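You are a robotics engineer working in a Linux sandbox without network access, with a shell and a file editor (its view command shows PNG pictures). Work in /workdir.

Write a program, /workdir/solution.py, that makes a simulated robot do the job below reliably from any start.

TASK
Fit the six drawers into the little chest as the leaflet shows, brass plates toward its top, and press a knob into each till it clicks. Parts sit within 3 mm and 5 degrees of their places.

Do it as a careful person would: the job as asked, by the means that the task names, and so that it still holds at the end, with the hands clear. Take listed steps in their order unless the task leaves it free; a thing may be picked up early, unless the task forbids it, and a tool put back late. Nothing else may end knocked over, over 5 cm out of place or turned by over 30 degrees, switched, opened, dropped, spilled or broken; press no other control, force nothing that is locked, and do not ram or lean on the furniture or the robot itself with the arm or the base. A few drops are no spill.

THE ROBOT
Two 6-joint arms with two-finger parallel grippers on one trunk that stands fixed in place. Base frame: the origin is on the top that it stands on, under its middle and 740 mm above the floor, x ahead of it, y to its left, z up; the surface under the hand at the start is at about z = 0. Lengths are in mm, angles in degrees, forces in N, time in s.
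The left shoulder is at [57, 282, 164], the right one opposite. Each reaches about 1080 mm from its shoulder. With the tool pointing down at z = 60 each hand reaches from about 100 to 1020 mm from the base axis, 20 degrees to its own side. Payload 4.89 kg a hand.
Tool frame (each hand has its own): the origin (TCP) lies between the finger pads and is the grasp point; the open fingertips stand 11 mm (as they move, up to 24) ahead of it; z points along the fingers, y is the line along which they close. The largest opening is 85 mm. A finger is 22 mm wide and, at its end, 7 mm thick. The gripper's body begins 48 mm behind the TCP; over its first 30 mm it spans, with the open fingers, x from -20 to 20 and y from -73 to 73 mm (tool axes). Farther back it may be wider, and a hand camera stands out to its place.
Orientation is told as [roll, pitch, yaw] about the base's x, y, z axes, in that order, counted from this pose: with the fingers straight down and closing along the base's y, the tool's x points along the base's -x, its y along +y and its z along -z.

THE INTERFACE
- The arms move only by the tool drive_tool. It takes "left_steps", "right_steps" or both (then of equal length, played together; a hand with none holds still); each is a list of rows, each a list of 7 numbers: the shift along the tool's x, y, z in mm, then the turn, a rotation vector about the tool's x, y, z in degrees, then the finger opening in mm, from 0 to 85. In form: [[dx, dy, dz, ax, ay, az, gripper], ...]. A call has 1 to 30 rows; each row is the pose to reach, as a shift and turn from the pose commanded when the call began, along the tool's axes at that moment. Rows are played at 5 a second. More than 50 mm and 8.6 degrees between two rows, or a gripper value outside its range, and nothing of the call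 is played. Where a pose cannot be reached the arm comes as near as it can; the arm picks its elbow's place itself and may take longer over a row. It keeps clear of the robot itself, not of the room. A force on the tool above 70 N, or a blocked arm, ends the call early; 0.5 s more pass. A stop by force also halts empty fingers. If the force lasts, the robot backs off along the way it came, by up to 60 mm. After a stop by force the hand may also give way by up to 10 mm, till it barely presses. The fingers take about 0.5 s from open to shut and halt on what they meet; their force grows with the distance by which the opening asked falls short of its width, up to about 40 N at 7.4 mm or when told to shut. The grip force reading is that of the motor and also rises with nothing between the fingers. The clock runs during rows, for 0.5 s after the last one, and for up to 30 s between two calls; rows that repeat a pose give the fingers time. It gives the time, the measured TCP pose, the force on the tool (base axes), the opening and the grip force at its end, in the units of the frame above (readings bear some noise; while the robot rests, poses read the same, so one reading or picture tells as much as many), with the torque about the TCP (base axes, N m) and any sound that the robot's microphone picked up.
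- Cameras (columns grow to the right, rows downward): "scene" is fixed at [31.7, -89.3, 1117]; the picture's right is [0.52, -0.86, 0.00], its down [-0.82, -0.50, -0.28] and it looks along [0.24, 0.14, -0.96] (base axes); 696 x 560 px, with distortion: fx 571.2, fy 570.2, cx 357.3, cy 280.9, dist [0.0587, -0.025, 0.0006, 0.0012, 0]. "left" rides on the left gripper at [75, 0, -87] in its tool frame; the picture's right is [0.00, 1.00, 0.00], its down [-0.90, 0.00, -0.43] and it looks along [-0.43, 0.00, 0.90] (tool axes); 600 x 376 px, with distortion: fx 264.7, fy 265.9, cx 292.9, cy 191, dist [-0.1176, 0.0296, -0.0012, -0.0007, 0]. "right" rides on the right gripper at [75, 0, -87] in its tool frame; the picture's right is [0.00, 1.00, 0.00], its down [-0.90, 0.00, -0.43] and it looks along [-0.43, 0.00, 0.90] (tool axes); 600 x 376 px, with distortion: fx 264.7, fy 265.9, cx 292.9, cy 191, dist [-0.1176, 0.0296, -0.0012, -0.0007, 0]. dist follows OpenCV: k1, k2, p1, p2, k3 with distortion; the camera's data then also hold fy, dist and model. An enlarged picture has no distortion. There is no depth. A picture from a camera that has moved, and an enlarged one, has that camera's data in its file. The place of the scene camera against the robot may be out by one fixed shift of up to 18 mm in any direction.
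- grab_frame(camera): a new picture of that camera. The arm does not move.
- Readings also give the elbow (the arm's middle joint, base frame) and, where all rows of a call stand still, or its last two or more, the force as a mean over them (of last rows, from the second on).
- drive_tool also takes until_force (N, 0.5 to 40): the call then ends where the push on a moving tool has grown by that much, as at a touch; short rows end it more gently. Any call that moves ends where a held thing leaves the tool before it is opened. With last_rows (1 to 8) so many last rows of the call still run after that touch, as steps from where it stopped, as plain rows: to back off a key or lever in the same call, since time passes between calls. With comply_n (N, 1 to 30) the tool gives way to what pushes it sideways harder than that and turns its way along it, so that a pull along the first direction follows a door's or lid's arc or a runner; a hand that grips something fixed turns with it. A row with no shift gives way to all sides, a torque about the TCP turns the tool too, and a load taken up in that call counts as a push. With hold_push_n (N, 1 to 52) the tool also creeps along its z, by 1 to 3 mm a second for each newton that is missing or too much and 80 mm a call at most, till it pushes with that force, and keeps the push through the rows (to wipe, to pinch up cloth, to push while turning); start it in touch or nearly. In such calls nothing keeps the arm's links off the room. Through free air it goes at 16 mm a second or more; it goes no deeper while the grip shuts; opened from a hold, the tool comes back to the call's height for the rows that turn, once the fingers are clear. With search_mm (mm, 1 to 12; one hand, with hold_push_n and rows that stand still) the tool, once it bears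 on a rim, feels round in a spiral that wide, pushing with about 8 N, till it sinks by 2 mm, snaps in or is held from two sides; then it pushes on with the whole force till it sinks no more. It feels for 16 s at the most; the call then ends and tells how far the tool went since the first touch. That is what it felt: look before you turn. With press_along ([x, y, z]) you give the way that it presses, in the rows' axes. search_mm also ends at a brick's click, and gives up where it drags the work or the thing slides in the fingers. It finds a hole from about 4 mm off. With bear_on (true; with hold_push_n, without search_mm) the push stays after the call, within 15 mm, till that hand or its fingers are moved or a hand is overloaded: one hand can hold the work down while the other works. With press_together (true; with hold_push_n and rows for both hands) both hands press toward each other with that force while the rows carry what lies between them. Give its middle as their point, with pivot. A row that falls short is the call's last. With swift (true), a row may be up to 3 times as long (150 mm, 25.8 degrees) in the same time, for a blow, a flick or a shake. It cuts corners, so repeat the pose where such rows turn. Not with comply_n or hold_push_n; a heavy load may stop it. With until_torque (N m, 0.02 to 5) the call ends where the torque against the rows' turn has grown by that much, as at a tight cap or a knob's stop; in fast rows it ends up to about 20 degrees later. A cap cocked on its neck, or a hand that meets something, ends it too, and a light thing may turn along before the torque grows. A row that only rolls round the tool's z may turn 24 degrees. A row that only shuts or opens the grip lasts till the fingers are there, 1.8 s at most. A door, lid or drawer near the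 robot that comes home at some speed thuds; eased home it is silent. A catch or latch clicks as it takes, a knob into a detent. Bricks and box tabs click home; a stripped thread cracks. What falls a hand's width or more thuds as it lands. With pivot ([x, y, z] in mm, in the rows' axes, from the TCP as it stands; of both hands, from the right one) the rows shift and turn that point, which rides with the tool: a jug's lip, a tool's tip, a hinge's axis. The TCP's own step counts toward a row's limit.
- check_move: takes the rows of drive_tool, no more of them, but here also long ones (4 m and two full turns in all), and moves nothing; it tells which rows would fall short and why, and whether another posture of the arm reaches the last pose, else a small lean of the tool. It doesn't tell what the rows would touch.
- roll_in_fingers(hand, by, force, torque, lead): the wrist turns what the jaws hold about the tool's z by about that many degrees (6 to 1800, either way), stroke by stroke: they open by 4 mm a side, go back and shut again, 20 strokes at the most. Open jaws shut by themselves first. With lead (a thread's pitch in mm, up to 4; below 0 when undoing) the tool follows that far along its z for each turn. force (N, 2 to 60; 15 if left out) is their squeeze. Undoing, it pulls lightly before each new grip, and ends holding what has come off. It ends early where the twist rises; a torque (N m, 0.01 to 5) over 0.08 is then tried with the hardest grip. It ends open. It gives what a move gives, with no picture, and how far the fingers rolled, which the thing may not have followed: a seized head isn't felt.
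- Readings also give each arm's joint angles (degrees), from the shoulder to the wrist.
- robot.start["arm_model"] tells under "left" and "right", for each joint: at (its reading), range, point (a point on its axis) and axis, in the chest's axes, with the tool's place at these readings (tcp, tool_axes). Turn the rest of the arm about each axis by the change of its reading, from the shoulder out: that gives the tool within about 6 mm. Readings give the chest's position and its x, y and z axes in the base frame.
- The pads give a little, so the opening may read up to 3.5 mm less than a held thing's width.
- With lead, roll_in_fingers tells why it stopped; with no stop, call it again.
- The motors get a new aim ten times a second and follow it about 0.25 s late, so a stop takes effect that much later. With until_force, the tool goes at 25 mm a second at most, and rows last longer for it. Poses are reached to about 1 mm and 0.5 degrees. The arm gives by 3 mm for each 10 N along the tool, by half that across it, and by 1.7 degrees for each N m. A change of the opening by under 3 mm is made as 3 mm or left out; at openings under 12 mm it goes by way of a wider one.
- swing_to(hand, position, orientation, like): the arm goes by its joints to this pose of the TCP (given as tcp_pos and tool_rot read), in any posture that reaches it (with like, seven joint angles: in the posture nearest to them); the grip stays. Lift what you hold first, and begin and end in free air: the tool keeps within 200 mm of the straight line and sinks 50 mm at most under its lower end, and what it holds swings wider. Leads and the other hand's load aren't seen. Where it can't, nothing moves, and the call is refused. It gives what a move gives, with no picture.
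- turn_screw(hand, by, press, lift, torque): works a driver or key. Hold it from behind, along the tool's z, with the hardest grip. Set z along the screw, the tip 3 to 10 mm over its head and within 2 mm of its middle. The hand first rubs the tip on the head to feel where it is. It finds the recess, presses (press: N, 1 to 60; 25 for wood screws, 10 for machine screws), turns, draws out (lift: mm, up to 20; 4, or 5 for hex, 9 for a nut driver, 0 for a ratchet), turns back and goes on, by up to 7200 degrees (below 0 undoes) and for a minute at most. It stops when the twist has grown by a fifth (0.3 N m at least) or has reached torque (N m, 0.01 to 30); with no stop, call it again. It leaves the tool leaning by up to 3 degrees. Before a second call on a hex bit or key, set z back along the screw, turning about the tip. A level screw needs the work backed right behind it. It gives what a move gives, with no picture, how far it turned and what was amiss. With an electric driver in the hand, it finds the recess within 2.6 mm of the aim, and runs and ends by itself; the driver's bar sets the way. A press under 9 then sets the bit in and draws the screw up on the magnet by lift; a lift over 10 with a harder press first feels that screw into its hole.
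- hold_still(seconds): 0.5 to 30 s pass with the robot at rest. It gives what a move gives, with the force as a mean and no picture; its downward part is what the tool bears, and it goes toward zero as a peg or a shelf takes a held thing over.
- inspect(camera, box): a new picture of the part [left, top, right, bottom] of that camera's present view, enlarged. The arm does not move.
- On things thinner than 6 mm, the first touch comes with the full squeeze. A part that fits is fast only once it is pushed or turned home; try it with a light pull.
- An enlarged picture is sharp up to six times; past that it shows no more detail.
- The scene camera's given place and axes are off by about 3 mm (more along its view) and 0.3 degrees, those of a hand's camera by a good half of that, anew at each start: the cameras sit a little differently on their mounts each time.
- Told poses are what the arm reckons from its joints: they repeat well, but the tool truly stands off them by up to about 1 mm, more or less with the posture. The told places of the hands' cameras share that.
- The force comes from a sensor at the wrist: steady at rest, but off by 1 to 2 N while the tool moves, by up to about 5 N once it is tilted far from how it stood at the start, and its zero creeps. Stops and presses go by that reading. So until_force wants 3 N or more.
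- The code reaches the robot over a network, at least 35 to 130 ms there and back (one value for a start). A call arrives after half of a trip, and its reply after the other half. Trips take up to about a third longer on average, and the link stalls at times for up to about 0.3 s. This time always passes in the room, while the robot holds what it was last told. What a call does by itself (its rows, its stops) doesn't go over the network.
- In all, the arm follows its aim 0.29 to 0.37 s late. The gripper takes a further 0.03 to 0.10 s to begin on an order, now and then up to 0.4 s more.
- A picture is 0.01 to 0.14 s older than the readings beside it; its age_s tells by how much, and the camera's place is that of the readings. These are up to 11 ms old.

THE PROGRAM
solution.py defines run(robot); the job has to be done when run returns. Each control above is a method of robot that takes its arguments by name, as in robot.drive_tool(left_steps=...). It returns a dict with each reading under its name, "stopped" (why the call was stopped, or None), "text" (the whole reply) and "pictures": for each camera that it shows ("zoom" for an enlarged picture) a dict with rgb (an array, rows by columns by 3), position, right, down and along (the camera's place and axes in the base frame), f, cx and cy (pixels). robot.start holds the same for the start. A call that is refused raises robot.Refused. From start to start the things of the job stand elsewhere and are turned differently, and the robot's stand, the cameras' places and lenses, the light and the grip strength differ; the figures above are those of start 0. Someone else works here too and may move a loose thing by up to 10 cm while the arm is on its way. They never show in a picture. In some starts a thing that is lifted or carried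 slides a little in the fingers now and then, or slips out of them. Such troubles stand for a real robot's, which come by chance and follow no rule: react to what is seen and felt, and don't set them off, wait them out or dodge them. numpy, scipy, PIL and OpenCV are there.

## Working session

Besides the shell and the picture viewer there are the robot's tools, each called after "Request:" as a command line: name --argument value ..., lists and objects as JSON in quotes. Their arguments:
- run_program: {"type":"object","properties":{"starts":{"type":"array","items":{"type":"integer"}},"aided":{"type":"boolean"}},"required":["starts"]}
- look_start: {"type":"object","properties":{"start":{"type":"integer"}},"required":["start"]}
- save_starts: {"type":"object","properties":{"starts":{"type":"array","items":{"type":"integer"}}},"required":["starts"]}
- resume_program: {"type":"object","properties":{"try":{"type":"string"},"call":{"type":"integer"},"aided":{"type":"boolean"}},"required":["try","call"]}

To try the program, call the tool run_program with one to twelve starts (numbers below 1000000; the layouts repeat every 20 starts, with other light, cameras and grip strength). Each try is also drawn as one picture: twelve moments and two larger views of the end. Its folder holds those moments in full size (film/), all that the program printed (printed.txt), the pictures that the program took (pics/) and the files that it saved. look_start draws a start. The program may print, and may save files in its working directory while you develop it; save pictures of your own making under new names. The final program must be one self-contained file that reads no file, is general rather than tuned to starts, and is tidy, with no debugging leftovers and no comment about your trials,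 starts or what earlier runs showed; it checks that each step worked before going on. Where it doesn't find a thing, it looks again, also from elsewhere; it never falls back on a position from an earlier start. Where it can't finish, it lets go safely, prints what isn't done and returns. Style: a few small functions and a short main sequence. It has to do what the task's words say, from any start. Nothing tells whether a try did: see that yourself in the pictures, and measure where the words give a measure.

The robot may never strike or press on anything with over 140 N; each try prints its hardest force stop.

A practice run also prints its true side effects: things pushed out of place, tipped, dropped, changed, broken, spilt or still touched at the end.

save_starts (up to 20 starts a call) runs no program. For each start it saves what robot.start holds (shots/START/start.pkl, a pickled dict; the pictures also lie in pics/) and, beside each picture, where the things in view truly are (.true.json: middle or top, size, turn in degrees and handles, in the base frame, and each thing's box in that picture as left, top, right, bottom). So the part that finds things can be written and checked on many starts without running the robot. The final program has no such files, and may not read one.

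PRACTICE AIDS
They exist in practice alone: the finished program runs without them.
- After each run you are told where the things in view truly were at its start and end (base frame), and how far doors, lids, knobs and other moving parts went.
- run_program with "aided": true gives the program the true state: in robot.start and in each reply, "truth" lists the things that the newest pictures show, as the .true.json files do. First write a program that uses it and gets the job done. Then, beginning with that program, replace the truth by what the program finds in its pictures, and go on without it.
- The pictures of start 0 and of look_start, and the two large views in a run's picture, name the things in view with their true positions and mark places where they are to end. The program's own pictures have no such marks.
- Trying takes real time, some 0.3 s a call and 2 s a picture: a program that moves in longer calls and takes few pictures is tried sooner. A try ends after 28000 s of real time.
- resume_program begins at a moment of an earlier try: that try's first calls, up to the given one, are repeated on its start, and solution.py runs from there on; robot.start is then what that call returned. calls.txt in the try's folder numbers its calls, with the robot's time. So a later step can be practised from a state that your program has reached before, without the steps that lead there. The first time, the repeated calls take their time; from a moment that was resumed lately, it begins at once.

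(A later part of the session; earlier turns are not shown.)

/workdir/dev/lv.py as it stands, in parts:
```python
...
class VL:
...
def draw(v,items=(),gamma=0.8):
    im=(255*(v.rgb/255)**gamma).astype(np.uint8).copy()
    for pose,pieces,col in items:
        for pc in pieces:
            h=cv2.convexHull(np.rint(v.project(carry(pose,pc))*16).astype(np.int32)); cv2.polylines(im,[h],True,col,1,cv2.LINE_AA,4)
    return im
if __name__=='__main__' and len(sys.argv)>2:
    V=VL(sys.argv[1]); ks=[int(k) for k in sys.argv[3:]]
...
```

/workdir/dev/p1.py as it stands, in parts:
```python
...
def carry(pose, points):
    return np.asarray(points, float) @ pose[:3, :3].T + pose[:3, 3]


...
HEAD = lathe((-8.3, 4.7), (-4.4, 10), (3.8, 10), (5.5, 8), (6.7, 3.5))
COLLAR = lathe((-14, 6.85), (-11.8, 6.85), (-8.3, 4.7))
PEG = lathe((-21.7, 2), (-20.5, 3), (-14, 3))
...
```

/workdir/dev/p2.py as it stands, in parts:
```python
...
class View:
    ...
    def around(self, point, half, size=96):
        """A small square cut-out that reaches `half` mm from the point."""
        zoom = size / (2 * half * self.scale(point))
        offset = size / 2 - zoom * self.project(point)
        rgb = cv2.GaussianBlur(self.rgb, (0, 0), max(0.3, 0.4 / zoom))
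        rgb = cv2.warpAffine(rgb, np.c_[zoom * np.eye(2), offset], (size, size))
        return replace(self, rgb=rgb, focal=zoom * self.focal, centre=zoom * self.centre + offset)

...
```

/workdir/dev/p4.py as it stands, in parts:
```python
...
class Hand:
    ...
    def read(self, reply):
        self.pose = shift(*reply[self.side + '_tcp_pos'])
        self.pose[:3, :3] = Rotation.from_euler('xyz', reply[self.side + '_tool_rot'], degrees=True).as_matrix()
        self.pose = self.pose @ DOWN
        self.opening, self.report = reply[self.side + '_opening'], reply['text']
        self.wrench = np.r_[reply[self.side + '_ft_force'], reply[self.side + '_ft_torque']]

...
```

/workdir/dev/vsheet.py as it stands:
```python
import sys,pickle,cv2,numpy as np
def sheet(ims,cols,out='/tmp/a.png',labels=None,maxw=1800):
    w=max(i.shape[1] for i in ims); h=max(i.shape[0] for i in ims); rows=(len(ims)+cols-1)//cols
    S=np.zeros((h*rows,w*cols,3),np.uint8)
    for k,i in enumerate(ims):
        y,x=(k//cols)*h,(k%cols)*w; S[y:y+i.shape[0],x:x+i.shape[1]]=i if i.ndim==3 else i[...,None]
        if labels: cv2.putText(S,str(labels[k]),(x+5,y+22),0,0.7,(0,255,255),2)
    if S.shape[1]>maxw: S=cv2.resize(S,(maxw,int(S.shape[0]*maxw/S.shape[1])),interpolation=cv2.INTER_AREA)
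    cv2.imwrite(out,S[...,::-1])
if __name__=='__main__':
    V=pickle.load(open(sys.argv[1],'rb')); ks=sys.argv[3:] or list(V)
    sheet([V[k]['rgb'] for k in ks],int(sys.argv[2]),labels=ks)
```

Request:
run_program --starts '[103,104,106,107,109,112]'

```text
start 103: the program ran to its end; ended at 752 s after 589 calls; force stops 0; side effects: none; picture: runs/012_start103/film.png
truly, at the start (base frame, mm): small red drawer middle [392.0, -279.0, 51.0], turned 14.0 degrees; small yellow drawer middle [454.0, 536.0, 51.0], turned 61.0 degrees; small green drawer middle [477.0, -250.0, 51.0], turned 27.0 degrees; small blue drawer middle [472.0, 294.0, 51.0], turned 27.0 degrees; small purple drawer middle [343.0, 481.0, 51.0], turned 139.0 degrees; small pink drawer middle [462.0, 35.0, 51.0], turned 140.0 degrees; small wooden knob middle [265.0, 325.0, 33.0], turned -90.0 degrees; small wooden knob middle [265.0, 395.0, 33.0], turned -90.0 degrees; small wooden knob middle [265.0, -75.0, 33.0], turned -90.0 degrees; small wooden knob middle [265.0, -145.0, 33.0], turned -90.0 degrees; small wooden knob middle [265.0, -215.0, 33.0], turned -90.0 degrees; chest leaflet middle [663.0, 120.0, 133.0], turned -91.0 degrees; little chest middle [296.0, 125.0, 54.0], turned -90.0 degrees
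truly, at the end (base frame, mm): small red drawer middle [392.0, -279.0, 51.0], turned 14.0 degrees; small yellow drawer middle [454.0, 536.0, 51.0], turned 61.0 degrees; small green drawer middle [477.0, -250.0, 51.0], turned 27.0 degrees; small blue drawer middle [274.0, 185.0, 60.0], turned -90.0 degrees; small purple drawer middle [273.0, 126.0, 60.0], turned -90.0 degrees; small pink drawer middle [274.0, 66.0, 60.0], turned -90.0 degrees; small wooden knob middle [265.0, 325.0, 33.0], turned -90.0 degrees; small wooden knob middle [265.0, 395.0, 33.0], turned -90.0 degrees; small wooden knob middle [265.0, 465.0, 33.0], turned -90.0 degrees; small wooden knob middle [265.0, -75.0, 33.0], turned -90.0 degrees; small wooden knob middle [265.0, -145.0, 33.0], turned -90.0 degrees; small wooden knob middle [265.0, -215.0, 33.0], turned -90.0 degrees; little chest middle [296.0, 125.0, 54.0], turned -90.0 degrees; chest carrying board middle [375.0, 125.0, 14.0], turned -90.0 degrees; chest leaflet middle [663.0, 120.0, 133.0], turned -91.0 degrees
Not done: the yellow drawer is not in its cell.
Not done: the red drawer is not in its cell.
Not done: the green drawer is not in its cell.
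Not done: the pink drawer has no knob.
Not done: the purple drawer has no knob.
Not done: the blue drawer has no knob.
cpu 84 views 113 SETBACK blue a part is missing v47; RIM [0.40 0.00 0.80 -0.02 0.03 -0.01] v63; RIM [3.3 -0.60 -4.8 -0.01 -0.15 -0.03] v64; RIM [-0.10 -0.50 -0.30 0.00 0.00 0.00] v65; RIM [2.2 0.80 -2.3 -0.05 -0.08 0.00] v66; RIM [0.10 -1.3 0.50 0.11 0.01 -0.03] v67;

start 104: the program ran to its end; ended at 3085 s after 1813 calls; force stops 0; side effects: none; picture: runs/012_start104/film.png
truly, at the start (base frame, mm): small red drawer middle [368.0, -240.0, 51.0], turned 8.0 degrees; small yellow drawer middle [395.0, 347.0, 51.0], turned -128.0 degrees; small green drawer middle [348.0, -320.0, 51.0], turned -124.0 degrees; small blue drawer middle [382.0, -93.0, 51.0], turned 39.0 degrees; small purple drawer middle [293.0, 447.0, 51.0], turned -64.0 degrees; small pink drawer middle [386.0, 109.0, 51.0], turned 115.0 degrees; small wooden knob middle [215.0, 275.0, 33.0], turned -90.0 degrees; small wooden knob middle [215.0, 345.0, 33.0], turned -90.0 degrees; small wooden knob middle [215.0, 415.0, 33.0], turned -90.0 degrees; small wooden knob middle [215.0, -125.0, 33.0], turned -90.0 degrees; small wooden knob middle [215.0, -195.0, 33.0], turned -90.0 degrees; small wooden knob middle [215.0, -265.0, 33.0], turned -90.0 degrees; chest leaflet middle [613.0, 46.0, 133.0], turned -90.0 degrees; chest carrying board middle [325.0, 75.0, 14.0], turned -90.0 degrees; little chest middle [246.0, 75.0, 54.0], turned -90.0 degrees
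truly, at the end (base frame, mm): small red drawer middle [278.0, 133.0, 60.0], turned -90.0 degrees; small yellow drawer middle [277.0, 74.0, 60.0], turned -90.0 degrees; small green drawer middle [277.0, 16.0, 60.0], turned -90.0 degrees; small blue drawer middle [225.0, 133.0, 60.0], turned -90.0 degrees; small purple drawer middle [225.0, 74.0, 60.0], turned -90.0 degrees; small pink drawer middle [224.0, 16.0, 60.0], turned -90.0 degrees; small wooden knob middle [215.0, 275.0, 33.0], turned -86.0 degrees; small wooden knob middle [259.0, 86.0, 110.0], turned 88.0 degrees; small wooden knob middle [277.0, 16.0, 102.0], turned 117.0 degrees; small wooden knob middle [224.0, 16.0, 102.0], turned -62.0 degrees
Not done: the yellow drawer has no knob.
Not done: the purple drawer has no knob.
Not done: the red drawer has no knob.
Not done: the blue drawer has no knob.
cpu 250 views 486 PUSHED True True -2.3 v124; SETBACK knob no grip was found v140; SETBACK knob no grip was found v154; SETBACK knob no grip was found v168; SETBACK knob no grip was found v182; SETBACK knob a knob would not enter its hole v218;

start 106: the program ran to its end; ended at 746 s after 581 calls; force stops 0; side effects: none; picture: runs/012_start106/film.png
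truly, at the start (base frame, mm): small red drawer middle [392.0, -215.0, 51.0], turned 53.0 degrees; small yellow drawer middle [418.0, 458.0, 51.0], turned -69.0 degrees; small green drawer middle [370.0, -314.0, 51.0], turned 175.0 degrees; small blue drawer middle [348.0, 263.0, 51.0], turned -125.0 degrees; small purple drawer middle [306.0, 455.0, 51.0], turned 82.0 degrees; small pink drawer middle [372.0, 128.0, 51.0], turned 26.0 degrees; small wooden knob middle [215.0, 275.0, 33.0], turned -90.0 degrees; small wooden knob middle [215.0, 345.0, 33.0], turned -90.0 degrees; small wooden knob middle [215.0, 415.0, 33.0], turned -90.0 degrees; small wooden knob middle [215.0, -125.0, 33.0], turned -90.0 degrees; small wooden knob middle [215.0, -195.0, 33.0], turned -90.0 degrees; small wooden knob middle [215.0, -265.0, 33.0], turned -90.0 degrees; chest leaflet middle [610.0, 75.0, 133.0], turned -90.0 degrees; little chest middle [246.0, 75.0, 54.0], turned -90.0 degrees; chest carrying board middle [325.0, 75.0, 14.0], turned -90.0 degrees
truly, at the end (base frame, mm): small red drawer middle [238.0, 107.0, 132.0], turned -110.0 degrees; small yellow drawer middle [276.0, 74.0, 60.0], turned -90.0 degrees; small green drawer middle [370.0, -314.0, 51.0], turned 175.0 degrees; small blue drawer middle [222.0, 133.0, 60.0], turned -90.0 degrees; small purple drawer middle [223.0, 74.0, 60.0], turned -90.0 degrees; small pink drawer middle [223.0, 15.0, 60.0], turned -90.0 degrees; small wooden knob middle [215.0, 275.0, 33.0], turned -90.0 degrees; small wooden knob middle [215.0, -125.0, 33.0], turned -90.0 degrees; small wooden knob middle [215.0, -265.0, 33.0], turned -90.0 degrees
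Not done: the red drawer is not in its cell.
Not done: the green drawer is not in its cell.
Not done: the pink drawer has no knob.
Not done: the purple drawer has no knob.
Not done: the yellow drawer has no knob.
Not done: the blue drawer has no knob.
cpu 80 views 105 RIM [-0.30 0.00 -0.40 0.02 -0.04 -0.01] v36; RIM [-0.30 -1.0 0.20 0.06 -0.01 0.02] v37; RIM [-0.40 0.10 0.00 -0.02 -0.05 0.02] v38; RIM [1.0 0.10 -0.50 0.00 0.07 -0.04] v39; RIM [-0.10 -0.10 0.80 -0.04 -0.05 0.00] v45; RIM [3.7 0.60 -5.2 -0.02 -0.13 -0.11] v46;

start 107: the program ran to its end; ended at 3255 s after 2005 calls; force stops 0; side effects: none; picture: runs/012_start107/film.png
truly, at the start (base frame, mm): small red drawer middle [464.0, -214.0, 51.0], turned 45.0 degrees; small yellow drawer middle [472.0, 395.0, 51.0], turned 158.0 degrees; small green drawer middle [351.0, -202.0, 51.0], turned 91.0 degrees; small blue drawer middle [406.0, 297.0, 51.0], turned 86.0 degrees; small purple drawer middle [320.0, 355.0, 51.0], turned 77.0 degrees; small pink drawer middle [422.0, 4.0, 51.0], turned 173.0 degrees; small wooden knob middle [265.0, 325.0, 33.0], turned -90.0 degrees; small wooden knob middle [265.0, 395.0, 33.0], turned -90.0 degrees; small wooden knob middle [265.0, 465.0, 33.0], turned -90.0 degrees; small wooden knob middle [265.0, -75.0, 33.0], turned -90.0 degrees; small wooden knob middle [265.0, -145.0, 33.0], turned -90.0 degrees; small wooden knob middle [265.0, -215.0, 33.0], turned -90.0 degrees; chest leaflet middle [660.0, 125.0, 133.0], turned -90.0 degrees; little chest middle [296.0, 125.0, 54.0], turned -90.0 degrees; chest carrying board middle [375.0, 125.0, 14.0], turned -90.0 degrees
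truly, at the end (base frame, mm): small red drawer middle [325.0, 187.0, 60.0], turned -90.0 degrees; small yellow drawer middle [325.0, 127.0, 60.0], turned -90.0 degrees; small green drawer middle [324.0, 69.0, 60.0], turned -90.0 degrees; small blue drawer middle [271.0, 187.0, 60.0], turned -90.0 degrees; small purple drawer middle [271.0, 128.0, 60.0], turned -90.0 degrees; small pink drawer middle [272.0, 69.0, 60.0], turned -90.0 degrees; small wooden knob middle [325.0, 187.0, 102.0], turned 27.0 degrees; small wooden knob middle [409.0, 487.0, 25.0], turned 109.0 degrees; small wooden knob middle [274.0, 186.0, 106.0], turned -117.0 degrees; small wooden knob middle [271.0, 128.0, 102.0], turned -61.0 degrees; small wooden knob middle [325.0, 127.0, 102.0], turned -64.0 degrees; small wooden knob middle [311.0, 201.0, 110.0], turned -58.0 degrees
Not done: the green drawer has no knob.
Not done: the pink drawer has no knob.
cpu 293 views 521 SETBACK blue a part is not where it was v43; RIM [-0.20 0.20 1.1 -0.08 -0.06 -0.01] v63; RIM [0.00 -0.30 0.40 -0.02 0.01 0.01] v69; SETBACK knob a knob would not enter its hole v123; SETBACK knob a part is not where it was v146; SETBACK knob no grip was found v167;

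start 109: the program ran to its end; ended at 5089 s after 3085 calls; force stops 0; side effects: none; picture: runs/012_start109/film.png
truly, at the start (base frame, mm): small red drawer middle [340.0, -277.0, 51.0], turned -176.0 degrees; small yellow drawer middle [345.0, 275.0, 51.0], turned -66.0 degrees; small green drawer middle [366.0, -360.0, 51.0], turned -137.0 degrees; small blue drawer middle [472.0, -49.0, 51.0], turned -31.0 degrees; small purple drawer middle [370.0, 413.0, 51.0], turned -97.0 degrees; small pink drawer middle [475.0, -193.0, 51.0], turned -36.0 degrees; small wooden knob middle [265.0, 225.0, 33.0], turned -90.0 degrees; small wooden knob middle [265.0, 295.0, 33.0], turned -90.0 degrees; small wooden knob middle [265.0, 365.0, 33.0], turned -90.0 degrees; small wooden knob middle [265.0, -175.0, 33.0], turned -90.0 degrees; small wooden knob middle [265.0, -245.0, 33.0], turned -90.0 degrees; small wooden knob middle [265.0, -315.0, 33.0], turned -90.0 degrees; chest leaflet middle [660.0, 25.0, 133.0], turned -90.0 degrees; little chest middle [296.0, 25.0, 54.0], turned -90.0 degrees; chest carrying board middle [375.0, 25.0, 14.0], turned -90.0 degrees
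truly, at the end (base frame, mm): small red drawer middle [326.0, 83.0, 60.0], turned -90.0 degrees; small yellow drawer middle [326.0, 25.0, 60.0], turned -90.0 degrees; small green drawer middle [326.0, -34.0, 60.0], turned -90.0 degrees; small blue drawer middle [274.0, 83.0, 60.0], turned -90.0 degrees; small purple drawer middle [274.0, 25.0, 60.0], turned -90.0 degrees; small pink drawer middle [274.0, -35.0, 60.0], turned -90.0 degrees; small wooden knob middle [266.0, 226.0, 33.0], turned -90.0 degrees; small wooden knob middle [265.0, 295.0, 33.0], turned -90.0 degrees; small wooden knob middle [265.0, 365.0, 33.0], turned -90.0 degrees; small wooden knob middle [326.0, -34.0, 102.0], turned 108.0 degrees; small wooden knob middle [559.0, -103.0, 18.0], turned 163.0 degrees; small wooden knob middle [274.0, -35.0, 102.0], turned 152.0 degrees
Not done: the purple drawer has no knob.
Not done: the yellow drawer has no knob.
Not done: the red drawer has no knob.
Not done: the blue drawer has no knob.
cpu 370 views 815 SETBACK blue a part is missing v36; SETBACK blue a part is missing v42; SETBACK blue a part is missing v48; SETBACK blue a part is missing v54; SETBACK blue a part is missing v60; RIM [-0.30 0.50 1.1 -0.08 -0.08 -0.02] v114;

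start 112: the program ran to its end; ended at 580 s after 492 calls; force stops 0; side effects: none; picture: runs/012_start112/film.png
truly, at the start (base frame, mm): small red drawer middle [439.0, -255.0, 51.0], turned -21.0 degrees; small yellow drawer middle [335.0, 525.0, 24.0], turned -135.0 degrees; small green drawer middle [421.0, -347.0, 51.0], turned -28.0 degrees; small blue drawer middle [435.0, 84.0, 51.0], turned -141.0 degrees; small purple drawer middle [430.0, 288.0, 51.0], turned -149.0 degrees; small pink drawer middle [351.0, -126.0, 51.0], turned -149.0 degrees; small wooden knob middle [265.0, 225.0, 33.0], turned -90.0 degrees; small wooden knob middle [265.0, 295.0, 33.0], turned -90.0 degrees; small wooden knob middle [265.0, 365.0, 33.0], turned -90.0 degrees; small wooden knob middle [265.0, -175.0, 33.0], turned -90.0 degrees; small wooden knob middle [265.0, -245.0, 33.0], turned -90.0 degrees; small wooden knob middle [265.0, -315.0, 33.0], turned -90.0 degrees; chest leaflet middle [660.0, 25.0, 133.0], turned -90.0 degrees; little chest middle [296.0, 25.0, 54.0], turned -90.0 degrees; chest carrying board middle [375.0, 25.0, 14.0], turned -90.0 degrees
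truly, at the end (base frame, mm): small red drawer middle [439.0, -255.0, 51.0], turned -21.0 degrees; small yellow drawer middle [335.0, 525.0, 24.0], turned -135.0 degrees; small green drawer middle [421.0, -347.0, 51.0], turned -28.0 degrees; small blue drawer middle [435.0, 84.0, 51.0], turned -141.0 degrees; small purple drawer middle [414.0, 328.0, 51.0], turned -60.0 degrees; small pink drawer middle [351.0, -126.0, 51.0], turned -149.0 degrees; small wooden knob middle [265.0, 225.0, 33.0], turned -90.0 degrees; small wooden knob middle [265.0, 365.0, 33.0], turned -90.0 degrees; small wooden knob middle [265.0, -175.0, 33.0], turned -90.0 degrees; small wooden knob middle [265.0, -245.0, 33.0], turned -90.0 degrees; small wooden knob middle [265.0, -315.0, 33.0], turned -90.0 degrees; little chest middle [296.0, 25.0, 54.0], turned -90.0 degrees; chest carrying board middle [375.0, 25.0, 14.0], turned -90.0 degrees; chest leaflet middle [660.0, 25.0, 133.0], turned -90.0 degrees
Not done: the purple drawer is not in its cell.
Not done: the blue drawer is not in its cell.
Not done: the pink drawer is not in its cell.
Not done: the yellow drawer is not in its cell.
Not done: the red drawer is not in its cell.
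Not done: the green drawer is not in its cell.
cpu 46 views 39 SETBACK purple the arm fell short v38; SETBACK purple a part is missing v38; SETBACK purple a part is missing v38; SETBACK purple a part is missing v38; SETBACK purple a part is missing v38; SETBACK purple a part is missing v38;
```

```bash
cd /workdir; grep -B7 -A7 -m1 'fell short' runs/012_start112/log.txt | cut -c1-260; grep '^#' runs/012_start112/log.txt | grep -A8 DROPPED | cut -c1-170|head -12; echo; grep -n -m12 -E 'RIM|SETBACK' runs/012_start106/log.txt | cut -c1-120;  grep -B3 -A5 'SETBACK' runs/012_start106/log.txt | sed -n '/SETBACK red [^d]/,$p' | head -16 | cut -c1-230
```

```text
# load purple [-0.13 -0.46 -1.4 0.16 0.41 0.23] 0.78 0 0 v38
  l 258.0 <[404.7 323.0 96.8] yaw 30 tilt 60>v err [-0.29 -0.12 0.52] F [1.1 0.90 -3.6] o 56.7 
  l 259.4 <[405.0 323.2 88.2] yaw 30 tilt 61>v err [0.01 0.08 0.92] F [1.5 1.1 -1.4] o 56.7 feel ["stopped in row 1 (left hand): the force on the tool changed by as much as was asked; the commanded pose now lies on the row's line, as far along as the tool got"
  l 260.6 <[405.0 323.2 88.2] yaw 30 tilt 61>v err [0.00 0.00 0.00] F [1.0 0.90 -3.6] o 64.0 
  l 261.7 <[369.7 303.3 111.5] yaw 30 tilt 61>v err [6.3 4.0 -3.6] F [1.1 1.1 -4.1] o 64.0 ["left hand out of reach, approached as far as the arm can: row 2 (row 2: the arm would meet the robot's body; short by 8.0 mm and 0.0 degrees)"]
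  l 263.6 <[370.2 303.3 112.7] yaw 30 tilt 60>v err [0.50 0.00 -207.3] F [1.1 1.3 -3.9] o 64.0 ["left hand out of reach, approached as far as the arm can: row 1 (row 1: the arm would meet the robot's body; short by 40.0 mm and 0.0 degrees)"]
  l 265.2 <[370.2 303.3 112.6] yaw 30 tilt 60>v err [30.2 -286.7 -207.4] F [0.70 1.5 -3.8] o 84.7 ["left hand out of reach, approached as far as the arm can: row 1 (row 1: the arm would meet the robot's body; short by 39.0 mm and 4.0 degrees)"]
# SETBACK purple the arm fell short v38
  l 266.1 <[370.1 303.3 112.6] yaw 30 tilt 60>v err [-0.10 0.00 0.00] F [1.0 1.1 -3.6] o 84.7 
  l 267.0 <[370.2 303.3 112.6] yaw 30 tilt 60>v err [30.3 17.3 -19.8] F [1.3 1.9 -3.9] o 84.7 ["left hand out of reach, approached as far as the arm can: row 1 (row 1: the arm would meet the robot's body; short by 40.0 mm and 0.0 degrees)"]
  l 268.0 <[370.2 303.3 112.6] yaw 30 tilt 60>v err [0.00 0.00 -207.4] F [1.3 1.2 -4.0] o 84.7 ["left hand out of reach, approached as far as the arm can: row 1 (row 1: the arm would meet the robot's body; short by 42.0 mm and 0.0 degrees)"]
  l 268.9 <[370.2 303.3 112.6] yaw 30 tilt 60>v err [30.2 -286.7 -207.4] F [0.90 1.8 -3.8] o 84.7 ["left hand out of reach, approached as far as the arm can: row 1 (row 1: the arm would meet the robot's body; short by 39.0 mm and 4.0 degrees)"]
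# SETBACK purple a part is missing v38
  l 269.8 <[370.2 303.3 112.6] yaw 30 tilt 60>v err [0.00 0.00 0.00] F [1.0 1.5 -3.9] o 84.7 
  l 270.8 <[370.2 303.3 112.6] yaw 30 tilt 60>v err [30.2 17.3 -19.8] F [1.3 1.5 -3.8] o 84.7 ["left hand out of reach, approached as far as the arm can: row 1 (row 1: the arm would meet the robot's body; short by 40.0 mm and 0.0 degrees)"]
# DROPPED at <[333.2 25.2 183.2] yaw 0 tilt 0>  v25
# SETBACK purple dropped v25
# examine purple [162.4 0.85 65.0] 2 <[140.9 9.2 25.5] tilt 87 to -27 xz -1.00> 0.83 v31
# examine purple [162.4 0.85 65.0] 3 <[140.7 9.1 25.3] tilt 87 to -27 xz -1.00> 0.83 v32
# examine yellow [312.1 533.4 65.0] 2 <[309.3 550.1 25.3] tilt 87 to 135 xz 1.00> 0.80 v34
# examine yellow [312.1 533.4 65.0] 3 <[315.1 537.9 31.5] yaw -199 tilt 64>v 0.11 v35
# examine yellow [312.1 533.4 65.0] 4 <[318.0 534.1 16.9] yaw -184 tilt 60>v 0.05 v36
# found [blue pink red green purple yellow knob knob knob knob knob knob] v36
# plan purple left 57 -60.0 0 <[140.6 9.2 34.3] yaw -27 tilt 27>v <[405.1 322.6 87.0] yaw 30 tilt 60>v <[413.0 327.2 86.8 0.00 0.00 30.0]> v36

58:# SETBACK purple dropped v23
93:# RIM [-0.30 0.00 -0.40 0.02 -0.04 -0.01] v36
99:# RIM [-0.30 -1.0 0.20 0.06 -0.01 0.02] v37
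105:# RIM [-0.40 0.10 0.00 -0.02 -0.05 0.02] v38
111:# RIM [1.0 0.10 -0.50 0.00 0.07 -0.04] v39
136:# RIM [-0.10 -0.10 0.80 -0.04 -0.05 0.00] v45
142:# RIM [3.7 0.60 -5.2 -0.02 -0.13 -0.11] v46
148:# RIM [-0.80 -0.70 -0.40 0.03 -0.20 0.00] v47
154:# RIM [0.30 -0.60 -0.50 -0.08 -0.06 -0.03] v48
160:# RIM [-0.30 -0.10 -0.70 0.03 -0.02 0.00] v49
161:# SETBACK blue a drawer would not enter its cell v49
215:# SETBACK pink dropped v65
# SETBACK red a part is missing v104
  r 654.1 <[218.3 134.1 360.8] yaw -180 tilt 0> err [-137.7 342.1 -59.2] F [-0.30 0.20 -0.40] o 85.1 ['right hand out of reach, approached as far as the arm can: row 1 (row 1: the arm would meet the other arm; short by 29.0 mm and
# SETBACK red a part is missing v104
  r 655.1 <[218.3 134.1 360.8] yaw -180 tilt 0> err [-137.7 342.1 -59.2] F [-0.30 0.20 -0.40] o 85.1 ['right hand out of reach, approached as far as the arm can: row 1 (row 1: the arm would meet the other arm; short by 30.0 mm and
# SETBACK red a part is missing v104
  r 656.2 <[218.3 134.1 360.8] yaw -180 tilt 0> err [-137.7 342.1 -59.2] F [-0.30 0.10 -0.30] o 85.1 ['right hand out of reach, approached as far as the arm can: row 1 (row 1: the arm would meet the other arm; short by 30.0 mm and
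# SETBACK red a part is missing v104
  r 657.2 <[218.3 134.1 360.8] yaw -180 tilt 0> err [-137.7 342.1 -59.2] F [-0.20 0.20 -0.50] o 85.1 ['right hand out of reach, approached as far as the arm can: row 1 (row 1: the arm would meet the other arm; short by 30.0 mm and
# SETBACK red a part is missing v104
  r 658.2 <[218.3 134.1 360.8] yaw -180 tilt 0> err [-137.7 342.1 -59.2] F [-0.40 0.40 -0.30] o 85.1 ['right hand out of reach, approached as far as the arm can: row 1 (row 1: the arm would meet the other arm; short by 30.0 mm and
# SETBACK red a part is missing v104
  r 659.3 <[218.3 134.1 360.8] yaw -180 tilt 0> err [-137.7 342.1 -59.2] F [-0.10 0.30 -0.40] o 85.1 ['right hand out of reach, approached as far as the arm can: row 1 (row 1: the arm would meet the other arm; short by 30.0 mm and
# SETBACK red a part is missing v104
  r 660.5 <[218.3 134.1 360.8] yaw -180 tilt 0> err [-137.7 342.1 -59.2] F [-0.40 0.10 -0.40] o 85.1 ['right hand out of reach, approached as far as the arm can: row 1 (row 1: the arm would meet the other arm; short by 30.0 mm and
# SETBACK red a part is missing v104
  r 661.5 <[218.3 134.1 360.8] yaw -180 tilt 0> err [-137.7 342.1 -59.2] F [-0.50 0.00 -0.50] o 85.1 ['right hand out of reach, approached as far as the arm can: row 1 (row 1: the arm would meet the other arm; short by 30.0 mm and
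```

```bash
cd /workdir && sed -n '76,101p' runs/012_start106/log.txt | cut -c1-190; for s in 103 107 109; do grep -B12 -m1 RIM runs/012_start$s/log.txt | grep '^#' | cut -c1-150; grep -E '^# (plan|RIM)' runs/012_start$s/log.txt | grep -B1 -m1 RIM | head -1 | cut -c1-180; done
```

```text
# plan purple left 57 0.00 0 <[323.3 325.7 92.6] yaw -236 tilt 0> <[223.6 74.9 101.6] yaw 0 tilt 0> <[223.6 74.9 96.1 0.00 0.00 0.01]> v32
  l 210.3 <[413.3 124.8 205.0] yaw -40 tilt 25>v err [0.13 -0.17 0.00] F [-0.50 -1.2 0.30] o 85.1 
  l 215.3 <[331.7 308.3 205.1] yaw -250 tilt 2>v err [0.54 0.03 0.10] F [-0.90 0.30 0.30] o 69.3 
  l 217.0 <[323.3 325.6 142.0] yaw -236 tilt 0> err [-0.05 -0.13 -0.59] F [-0.50 -0.20 0.40] o 69.3 
# hover purple [-0.16 0.20 0.27 -0.01 0.06 0.13] 0.95 v33
  l 218.3 <[323.5 325.7 124.7] yaw -236 tilt 0> err [0.26 0.18 -0.15] F [-0.60 -0.20 1.0] o 69.3 
  l 220.3 <[323.3 325.6 93.1] yaw -236 tilt 0> err [0.03 0.11 0.25] F [0.00 -0.30 0.70] o 69.3 feel 
  l 222.0 <[323.3 325.5 93.4] yaw -236 tilt 0> err [0.03 -0.01 0.50] F [-1.0 -0.30 3.5] o 56.8 
  l 223.6 <[322.8 325.4 157.9] yaw -236 tilt 0> err [-0.47 -0.09 0.05] F [-0.60 -0.30 -0.40] o 56.8 
  l 227.9 <[283.2 75.1 183.8] yaw 0 tilt 0> err [-0.39 0.22 0.25] F [-0.60 0.20 -0.30] o 56.8 
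# load purple [0.88 -0.66 -0.30 0.35 0.08 0.15] 0.98 0 0 v35
# cell [-0.53 -0.54 -0.17 0.00 0.00 0.02] 0.98 v35
  l 229.7 <[222.1 75.0 179.3] yaw 0 tilt 0> err [-0.08 -0.02 -0.38] F [-0.20 0.10 0.40] o 56.8 
# load purple [0.33 0.35 0.10 -0.07 -0.10 -0.00] 0.98 0 0 v36
  l 231.0 <[222.0 74.2 166.7] yaw 0 tilt 0> err [0.14 -0.47 0.12] F [-0.10 0.20 0.40] o 56.8 
# aimed [0.14 -0.46 65.1 0.08 -0.01 0.11] [0.16 -0.35 -6.9] v36
  l 232.2 <[222.0 74.5 161.9] yaw 0 tilt 0> err [0.14 -0.17 8.3] F [-0.40 0.20 0.00] o 56.8 feel ["stopped in row 2 (left hand): the force on the tool changed by as much as was asked; the co
# RIM [-0.30 0.00 -0.40 0.02 -0.04 -0.01] v36
  l 233.4 <[220.5 74.6 179.5] yaw 0 tilt 0> err [-0.57 0.33 -0.08] F [0.40 -0.20 -0.20] o 56.8 
# load purple [-1.2 -0.40 1.8 0.13 2.4 0.19] 0.86 0 0 v37
  l 234.8 <[223.1 74.7 165.2] yaw -1 tilt 3>v err [1.00 0.02 0.39] F [-0.20 0.20 0.30] o 56.8 
# aimed [1.0 -0.00 65.4 -0.30 -0.11 -0.22] [1.1 -0.38 -6.6] v37
  l 235.8 <[222.9 74.5 163.6] yaw -1 tilt 3>v err [0.80 -0.18 11.8] F [-0.50 -0.80 0.50] o 56.8 feel ["stopped in row 2 (left hand): the force on the tool changed by as much as was asked; th
# RIM [-0.30 -1.0 0.20 0.06 -0.01 0.02] v37
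  l 236.9 <[222.3 73.6 177.5] yaw -1 tilt 2>v err [0.34 -0.21 -0.31] F [-0.20 0.10 -0.10] o 56.8 
# load purple [1.1 0.36 -1.7 0.00 -2.4 -0.04] 0.98 0 0 v38
# load blue [0.71 0.07 -3.0 0.00 -0.10 0.05] 0.98 0 0 v62
# cell [-0.67 -0.40 -0.04 0.00 0.00 0.07] 0.98 v62
# load blue [-0.94 -0.41 2.4 -0.19 3.2 -0.12] 0.86 0 0 v63
# aimed [-0.03 -0.04 64.9 0.01 0.03 -0.12] [-0.06 -0.03 -7.1] v63
# RIM [0.40 0.00 0.80 -0.02 0.03 -0.01] v63
# plan blue left 57 5.0 0 <[283.7 120.3 175.3] yaw -2 tilt 5>v <[275.3 184.4 101.6] yaw -0 tilt 5>v <[274.4 184.4 96.2 0.00 0.00 -0.03]> v59
# load pink [1.1 -0.11 -0.29 -0.06 0.37 0.03] 0.98 0 0 v62
# cell [-0.55 0.41 -0.05 0.00 0.00 0.01] 0.98 v62
# load pink [-1.7 0.05 3.2 -0.02 3.6 -0.09] 0.83 0 0 v63
# aimed [-0.49 0.20 65.0 0.02 0.10 -0.03] [-0.62 0.23 -7.0] v63
# RIM [-0.20 0.20 1.1 -0.08 -0.06 -0.01] v63
# plan pink left 57 0.00 0 <[422.2 4.2 92.3] yaw -97 tilt 0> <[273.3 65.7 101.3] yaw 0 tilt 0> <[273.3 65.7 95.8 0.00 0.00 0.06]> v59
# load yellow [0.78 0.19 -0.19 0.26 0.03 -0.11] 0.97 0 0 v113
# cell [0.24 0.93 0.09 0.00 0.00 0.05] 0.98 v113
# load yellow [-0.77 1.2 2.9 3.3 -0.07 0.48] 0.79 0 0 v114
# aimed [-0.55 -0.24 65.0 0.24 0.07 -0.25] [-0.63 0.06 -7.0] v114
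# RIM [-0.30 0.50 1.1 -0.08 -0.08 -0.02] v114
# plan yellow left 51 0.00 0 <[362.6 171.4 94.1] yaw -77 tilt 0> <[327.0 24.8 102.8] yaw -90 tilt 0> <[327.0 24.8 96.2 0.00 0.00 -0.13]> v110
```

```bash
cd /workdir && grep -B22 -m1 'SETBACK red [^d]' runs/012_start106/log.txt | cut -c1-250 | tail -16; echo;  grep -B8 -m1 'SETBACK yellow' runs/012_start103/log.txt | cut -c1-250; grep -A8 -m1 'SETBACK yellow' runs/012_start103/log.txt | cut -c1-250
```

```text
  l 628.3 <[340.2 589.6 320.4] yaw 0 tilt 0> err [0.20 -0.40 0.40] F [-0.20 -0.60 0.40] o 85.1 
# plan red right 57 0.00 0 <[392.7 -214.7 93.4] yaw -37 tilt 0> <[277.1 134.4 101.6] yaw -180 tilt 0> <[277.1 134.4 96.1 0.00 0.00 0.01]> v103
  r 632.6 <[393.4 -215.6 142.7] yaw -37 tilt 0> err [0.71 -0.90 -0.73] F [-0.20 -0.40 -0.30] o 69.3 
# hover red [0.59 0.09 0.88 -0.01 -0.13 0.00] 0.98 v104
  r 633.9 <[392.8 -214.9 125.2] yaw -37 tilt 0> err [0.57 -0.42 -1.1] F [0.00 -0.30 0.20] o 69.3 
  r 635.9 <[392.6 -215.2 93.6] yaw -37 tilt 0> err [0.43 -0.77 -0.71] F [-0.70 -0.40 -0.60] o 69.3 feel 
  r 637.6 <[392.4 -215.3 93.9] yaw -37 tilt 0> err [0.15 -0.74 -0.29] F [-0.60 -0.50 -0.40] o 56.8 
  r 639.2 <[392.7 -214.9 158.8] yaw -37 tilt 0> err [0.53 -0.47 -0.51] F [-0.30 -0.60 -0.70] o 56.8 
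  r 643.2 <[302.8 -33.7 198.2] yaw 76 tilt 0> err [1.4 -0.09 -0.35] F [-0.10 -0.60 -0.90] o 56.8 
# DROPPED at <[223.6 121.4 198.6] yaw -188 tilt 0>  v104
  r 648.4 <[218.9 135.0 191.7] yaw -180 tilt 0> err [1.1 0.10 6.7] F [-0.40 -1.9 18.4] o 0.0 
# SETBACK red dropped v104
  r 650.4 <[218.9 134.6 192.3] yaw -180 tilt 0> err [0.00 -0.40 0.60] F [-0.40 -0.50 1.3] o 7.9 
  r 651.5 <[218.2 134.1 223.8] yaw -180 tilt 0> err [-0.49 -0.43 -8.5] F [0.00 0.20 -0.50] o 7.9 
  r 653.1 <[218.3 134.1 361.1] yaw -180 tilt 0> err [-115.9 288.1 -58.9] F [-0.20 0.10 -0.40] o 85.1 ['right hand out of reach, approached as far as the arm can: row 4 (row 4: the arm would meet the other arm; short by 20.0 mm and 0.0 degrees)']
# SETBACK red a part is missing v104

  r 664.5 <[268.5 66.2 165.0] yaw -181 tilt 28>v err [-0.13 -0.54 -0.55] F [0.20 0.90 -0.60] o 57.4 
# aimed [-0.13 -0.53 64.4 0.02 0.07 0.04] [-0.22 -0.51 -7.6] v111
  r 665.7 <[268.8 67.0 153.1] yaw -181 tilt 28>v err [0.17 0.26 0.55] F [0.90 -0.30 -1.1] o 57.4 feel 
  r 667.7 <[268.8 67.0 119.5] yaw -181 tilt 28>v err [0.17 0.26 0.95] F [0.70 -0.50 2.1] o 57.4 feel 
  r 668.8 <[268.7 66.9 118.5] yaw -181 tilt 28>v err [0.04 0.12 -0.21] F [0.60 0.30 -0.30] o 65.0 
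  r 670.0 <[242.9 68.0 167.5] yaw -181 tilt 28>v err [-0.05 -0.10 0.22] F [0.80 0.90 -0.70] o 65.4 
# seen pink [0.13 1.2 2.4 0.02 0.04 -0.46] 0.96 v112
  r 671.8 <[243.3 68.1 211.3] yaw -181 tilt 28>v err [-65.6 447.5 -108.7] F [1.2 1.5 -0.80] o 85.1 ['right hand out of reach, approached as far as the arm can: row 2 (row 2: the arm would meet the other arm; short by 32.0 mm and 0.0 degrees)']
# SETBACK yellow row 1 steps farther than a row can; nothing moved v112
# SETBACK yellow row 1 steps farther than a row can; nothing moved v112
  r 672.7 <[243.3 68.2 211.2] yaw -181 tilt 28>v err [-94.5 232.2 -208.8] F [1.1 1.3 -0.90] o 85.1 ['right hand out of reach, approached as far as the arm can: row 1 (row 1: the arm would meet the other arm; short by 42.0 mm and 0.0 degrees)']
# SETBACK yellow a part is missing v112
  r 673.7 <[243.3 68.2 211.2] yaw -181 tilt 28>v err [-94.5 232.1 -208.8] F [1.1 1.7 -0.90] o 85.1 ['right hand out of reach, approached as far as the arm can: row 1 (row 1: the arm would meet the other arm; short by 42.0 mm and 0.0 degrees)']
# SETBACK yellow a part is missing v112
  r 674.6 <[243.3 68.2 211.2] yaw -181 tilt 28>v err [-94.5 232.1 -208.8] F [1.0 1.4 -0.90] o 85.1 ['right hand out of reach, approached as far as the arm can: row 1 (row 1: the arm would meet the other arm; short by 42.0 mm and 0.0 degrees)']
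# SETBACK yellow a part is missing v112
  r 675.5 <[243.3 68.2 211.2] yaw -181 tilt 28>v err [-94.5 232.1 -208.8] F [1.0 1.4 -1.0] o 85.1 ['right hand out of reach, approached as far as the arm can: row 1 (row 1: the arm would meet the other arm; short by 42.0 mm and 0.0 degrees)']
# SETBACK yellow a part is missing v112
```

```bash
cd /workdir && cat > dev/ev.sh <<'EOF'
#!/bin/bash
# ev.sh run pattern nth lines : condensed events from the nth match on
grep '^#' /workdir/runs/$1/log.txt | grep -v '^# found' | awk -v p="$2" -v n="$3" -v m="$4" '$0~p{c++} c>=n&&k++<m' | sed -E 's/0\.00/0/g; s/-0([ \]])/0\1/g; s/(\.[0-9])[0-9]([ \]])/\1\2/g; s/^# //' | cut -c1-${5:-150}
EOF
chmod +x dev/ev.sh; dev/ev.sh 012_start103 DROPPED 2 14; echo; dev/ev.sh 012_start109 DROPPED 1 12; grep -m3 -A1 -B3 'SETBACK blue a part is m' runs/012_start109/log.txt | head -5| cut -c1-220; echo;  dev/ev.sh 012_start104 PUSHED 1 32
```

```text
DROPPED at <[274.4 124.4 184.8] yaw -90 tilt 0>  v41
SETBACK blue dropped v41
examine blue [258.5 237.3 65.0] 2 None 0 v47
SETBACK blue a part is missing v47
examine blue [266.8 59.4 65.0] 2 <[282.7 120.3 169.9 -0.23 0.56 -2.0]> 0.94 v53
examine yellow [460.2 543.5 65.0] 2 <[454.1 536.1 87.8 -0.76 0.21 151.0]> 0.86 v55
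examine knob [264.0 -224.1 41.0] 2 <[266.2 -215.1 41.3 3.9 0.30 -126.8]> 0.78 v57
examine knob [264.0 -224.1 41.0] 3 <[266.2 -214.9 41.2 1.4 0.19 -130.9]> 0.80 v58
examine knob [264.0 -224.1 41.0] 4 <[266.1 -214.8 41.5 -5.3 -0.87 175.0]> 0.81 v59
plan blue left 57 5.0 0 <[283.7 120.3 175.3] yaw -2 tilt 5>v <[275.3 184.4 101.6] yaw -0 tilt 5>v <[274.4 184.4 96.2 0 0 -0.03]> v59
hover blue [-1.2 -0.65 0.14 0.02 -0.02 0.01] 0.95 v60
load blue [0.71 0.07 -3.0 0 -0.10 0.05] 0.98 0 0 v62
cell [-0.67 -0.40 -0.04 0 0 0.07] 0.98 v62
load blue [-0.94 -0.41 2.4 -0.19 3.2 -0.12] 0.86 0 0 v63

DROPPED at <[273.5 24.4 184.8] yaw -90 tilt 0>  v30
SETBACK blue dropped v30
examine blue [255.2 -64.4 65.0] 2 None 0 v36
SETBACK blue a part is missing v36
examine blue [261.9 -53.2 65.0] 2 None 0 v42
SETBACK blue a part is missing v42
examine blue [264.8 -46.8 65.0] 2 None 0 v48
SETBACK blue a part is missing v48
examine blue [267.4 -40.5 65.0] 2 None 0 v54
SETBACK blue a part is missing v54
examine blue [270.9 -33.6 65.0] 2 None 0 v60
SETBACK blue a part is missing v60
  r 226.7 <[226.7 -62.7 193.7] yaw -4 tilt 0> err [-0.04 0.29 0.05] F [-0.50 -1.0 0.60] o 85.3 
# examine blue [255.2 -64.4 65.0] 2 None 0 v36
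  r 231.1 <[292.5 2.6 180.5] yaw 62 tilt 48>v err [0.08 0.09 8.3] F [-5.7 -3.1 33.0] o 86.1 
# SETBACK blue a part is missing v36
  r 232.0 <[292.5 2.6 180.4] yaw 62 tilt 48>v err [0.00 0.00 -0.10] F [-5.6 -2.7 33.0] o 86.1 

PUSHED True True -2.3 v124
plan knob right 20 0 0 <[215.6 -125.3 57.6] yaw 30 tilt 0> <[277.7 73.9 126.6] yaw 60 tilt 0> <[277.7 73.9 110.2 0 0 30.1]> v124
hover knob [-0.90 1.3 0.42 0.02 -0.03 -0.01] 0.94 v125
DROPPED at <[214.7 -124.0 167.6] yaw 30 tilt 0>  v125
SETBACK knob dropped v125
examine knob [213.9 -83.0 41.0] 2 <[210.5 -76.0 23.7 0.49 1.1 0.17]> 0.71 v131
examine knob [213.9 -83.0 41.0] 3 <[210.4 -75.9 23.8 2.2 1.5 -127.9]> 0.70 v132
examine knob [213.9 -83.0 41.0] 4 <[210.3 -76.1 24.1 2.9 -0.53 0.56]> 0.70 v133
plan knob right 20 0 10 <[209.4 -80.9 42.8] yaw 80 tilt 3>v <[275.7 70.4 129.1] yaw 60 tilt 0> <[277.7 73.9 110.2 -0 -0 -119.9]> v133
hover knob [0.16 0.12 0.27 0.19 2.6 -0.09] 0.76 v134
load knob [-0.61 0.26 0.95 -0 12.5 0] 0.62 -12 0 v135
hole [-1.3 1.7 0.34 0 0 0.18] 0.84 v135
pressed False [-2.0 -0.63 7.1 -0.07 -0.35 0.79] v135
load knob [-6.4 -0.09 -3.9 0 4.3 0] 0.62 0 0 v136
examine knob [280.4 81.3 99.3] 2 <[275.3 71.7 103.8] yaw -0 tilt 2>v 0.61 v138
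examine knob [280.4 81.3 99.3] 3 <[275.4 71.8 103.6] yaw -2 tilt 1>v 0.59 v139
examine knob [280.4 81.3 99.3] 4 <[275.3 71.7 103.6] yaw -1 tilt 4>v 0.64 v140
SETBACK knob no grip was found v140
examine knob [267.9 127.0 41.0] 2 None 0 v146
examine knob [267.9 127.0 41.0] 3 None 0 v147
examine knob [273.9 13.4 41.0] 2 None 0 v153
examine knob [273.9 13.4 41.0] 3 <[228.8 15.7 95.2] tilt 46 to -118 xz -0.72> 0.55 v154
SETBACK knob no grip was found v154
examine knob [267.3 126.9 41.0] 2 None 0 v160
examine knob [267.3 126.9 41.0] 3 None 0 v161
examine knob [274.4 12.8 41.0] 2 None 0 v167
examine knob [274.4 12.8 41.0] 3 <[230.9 20.0 91.6] tilt 41 to 79 xz -0.65> 0.52 v168
SETBACK knob no grip was found v168
examine knob [267.4 127.1 41.0] 2 None 0 v174
examine knob [267.4 127.1 41.0] 3 None 0 v175
examine knob [274.7 13.5 41.0] 2 None 0 v181
examine knob [274.7 13.5 41.0] 3 <[230.5 20.5 91.4] tilt 52 to 92 xz -0.79> 0.54 v182
```

```bash
cd /workdir && dev/ev.sh 012_start104 'plan knob' 1 22 135 | grep -v hover; echo; grep '^#' runs/012_start107/log.txt | sed -n '/plan knob/,$p' | grep -E 'plan|load|pressed|SETBACK|PUSHED|seen' | sed -E 's/0\.00/0/g; s/^# //; s/<\[[-0-9. ]*\] yaw/</g' | cut -c1-110 | head -42
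```

```text
plan knob right 20 5.0 0 <[216.8 -264.6 57.5] yaw 30 tilt 5>v <[224.0 16.4 126.5] yaw 60 tilt 5>v <[223.3 15.1 110.2 0 0 29.8]> v109
load knob [-0.69 -0.67 2.3 1.6 -2.7 -0] 0.92 0 0 v111
hole [0.43 1.2 0.46 0 0 -0.19] 0.96 v111
pressed True [-1.5 0.23 2.7 0.11 0.23 -0.19] v111
plan knob right 20 0 0 <[215.6 -195.3 57.6] yaw 30 tilt 0> <[277.1 16.7 126.6] yaw 60 tilt 0> <[277.1 16.7 110.2 0 0 29.8]> v111
DROPPED at <[241.5 -110.1 152.6] yaw 41 tilt 0> 
SETBACK knob dropped v112
examine knob [334.8 -228.5 41.0] 2 <[333.6 -239.4 27.0 7.0 -3.3 4.2]> 0.53 v118
examine knob [334.8 -228.5 41.0] 3 <[331.7 -237.5 25.9] tilt 90 to 140 xz -1.00> 0.72 v119
examine knob [334.8 -228.5 41.0] 4 <[331.8 -237.4 25.7] tilt 95 to 140 xz -0.99> 0.71 v120
plan knob right 20 -40.0 10 <[321.7 -229.0 39.8] yaw -220 tilt 55>v <[269.4 3.6 122.1] yaw 60 tilt 40>v <[277.1 16.7 110.2 0 0 59.8]> v
load knob [-0.40 -0.50 1.9 -0.01 -1.1 0] 0.68 0 0 v122
hole [-0.58 -0.38 0.29 0 0 -0.02] 0.80 v122
pressed False [-0.72 0.28 -0.76 -1.0 -1.5 -0.56] v122
load knob [-1.5 0.47 0.50 -0 -1.5 0] 0.63 0 0 v123
seen knob [-1.4 0.32 2.1 0.51 -0.33 -0] 0.91 v124
PUSHED True True -2.3 v124
plan knob right 20 0 0 <[215.6 -125.3 57.6] yaw 30 tilt 0> <[277.7 73.9 126.6] yaw 60 tilt 0> <[277.7 73.9 110.2 0 0 30.1]> v124

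plan knob right 20 0 0 < 30 tilt 0> < 60 tilt 0> <[326.1 65.5 109.8 0 0 30.0]> v91
SETBACK knob dropped v92
plan knob right 20 0 0 < 30 tilt 0> < 60 tilt 0> <[326.1 65.5 109.8 0 0 30.0]> v100
load knob [-0.34 -0.14 2.1 5.7 -9.8 0] 0.58 -12 0 v102
pressed False [-6.2 0.67 1.0 -0.30 0.77 0.02] v102
load knob [-1.1 -0.72 0.63 -0.15 0.26 -0] 0.66 0 0 v103
plan knob left 20 -35.0 10 < 61 tilt 29>v < -30 tilt 35>v <[326.1 65.5 109.8 0 0 -30.0]> v107
load knob [2.1 0.41 -0.75 -0 0.50 0] 0.70 0 0 v109
pressed False [2.1 0.33 -4.6 -0.80 -0.50 -1.5] v109
load knob [-1.3 -0.24 3.4 0 -0.94 -0] 0.78 0 0 v110
load knob [0.49 -0 -0.49 0 -0.09 -0] 0.76 0 0 v111
pressed False [1.3 3.6 -1.4 0.11 -1.2 0.01] v111
load knob [-2.7 0.08 2.3 -0.02 -5.0 -0] 0.69 0 0 v112
plan knob left 20 -40.0 10 < -26 tilt 26>v < -30 tilt 40>v <[326.1 65.5 109.8 0 0 -30.0]> v116
load knob [2.6 0.21 0.01 0 1.2 0] 0.73 0 0 v118
pressed False [-3.5 2.6 -3.5 -0.86 -0.61 -0.96] v118
load knob [0.38 -0.17 1.5 -0.08 0.25 0] 0.73 0 0 v119
load knob [0.84 0.03 -0.03 -0.02 -0.18 0] 0.62 0 0 v120
pressed False [-3.7 -0.31 2.5 0.12 -4.8 0.29] v120
load knob [-6.4 -0.06 4.1 -0.04 -2.1 -0] 0.67 0 -6 v121
load knob [-0.48 -0.13 0.04 -0 -1.2 -0] 0.66 0 0 v122
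pressed False [-2.7 -0.30 -3.7 -0 -0.44 -0.24] v122
load knob [-0.32 0.09 0.34 0.01 -0.02 -0] 0.66 0 0 v123
SETBACK knob a knob would not enter its hole v123
load knob [-1.0 0.07 -0.54 0.02 -9.2 -0.01] 0.64 0 0 v124
plan knob left 20 135.0 10 < -91 tilt 7>v < -30 tilt 45>v <[433.4 -110.6 24.8] tilt 90 to 150 xz -1.00> v145
SETBACK knob a part is not where it was v146
SETBACK knob no grip was found v167
SETBACK knob no grip was found v188
SETBACK knob no grip was found v209
SETBACK knob no grip was found v230
SETBACK knob no grip was found v249
SETBACK knob no grip was found v270
SETBACK knob no grip was found v291
SETBACK knob no grip was found v312
SETBACK knob no grip was found v333
SETBACK knob no grip was found v354
plan knob left 20 140.0 10 < -91 tilt 7>v < -60 tilt 50>v <[436.3 -107.7 24.8] tilt 90 to 120 xz -1.00> v373
load knob [-1.3 -0.25 2.1 -0.03 6.2 -0] 0.58 0 0 v375
plan knob right 20 -25.0 10 < -245 tilt 52>v < 60 tilt 25>v <[272.2 67.2 109.8 0 0 60.2]> v379
SETBACK knob the fingers met something on the way in v380
plan knob left 20 -35.0 10 < -238 tilt 32>v < -30 tilt 35>v <[326.8 124.4 109.8 0 0 -30.2]> v392
```

```bash
cd /workdir && cat > /tmp/t.py <<'EOF'
exec(open('/workdir/dev/lv.py').read().replace('__main__','x'))
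A,B=VL('012_start104'),VL('012_start107')
ims=[];lab=[]
for V,k in ((A,111),(A,122),(A,135),(B,102),(B,103),(B,109),(B,118),(B,121)):
    v=V[k]; g=v.p['tool']@v.p['held']; c=v.around(carry(g,(0,0,-5)),22,300); ims.append(draw(c,[(g,[HEAD,COLLAR,PEG],(0,255,0))],0.6)); lab.append(k)
for V,k,P in ((A,118,(331.8,-237.4,25.7)),(A,119,(331.8,-237.4,25.7)),(A,120,(331.8,-237.4,25.7)),(A,121,(331.8,-237.4,25.7)),(A,130,(210.4,-76,24)),(A,131,(210.4,-76,24)),(A,132,(210.4,-76,24)),(A,134,(210.4,-76,24)),(A,138,(275.3,71.7,104)),(A,139,(275.3,71.7,104)),(A,140,(275.3,71.7,104)),(A,124,(277,16.7,112))):
    ims.append(draw(V[k].around(np.array(P),26,300),gamma=0.6)); lab.append(k)
sheet(ims,5,labels=lab,maxw=1500)
EOF
python3 /tmp/t.py
```

```text
(no output)
```

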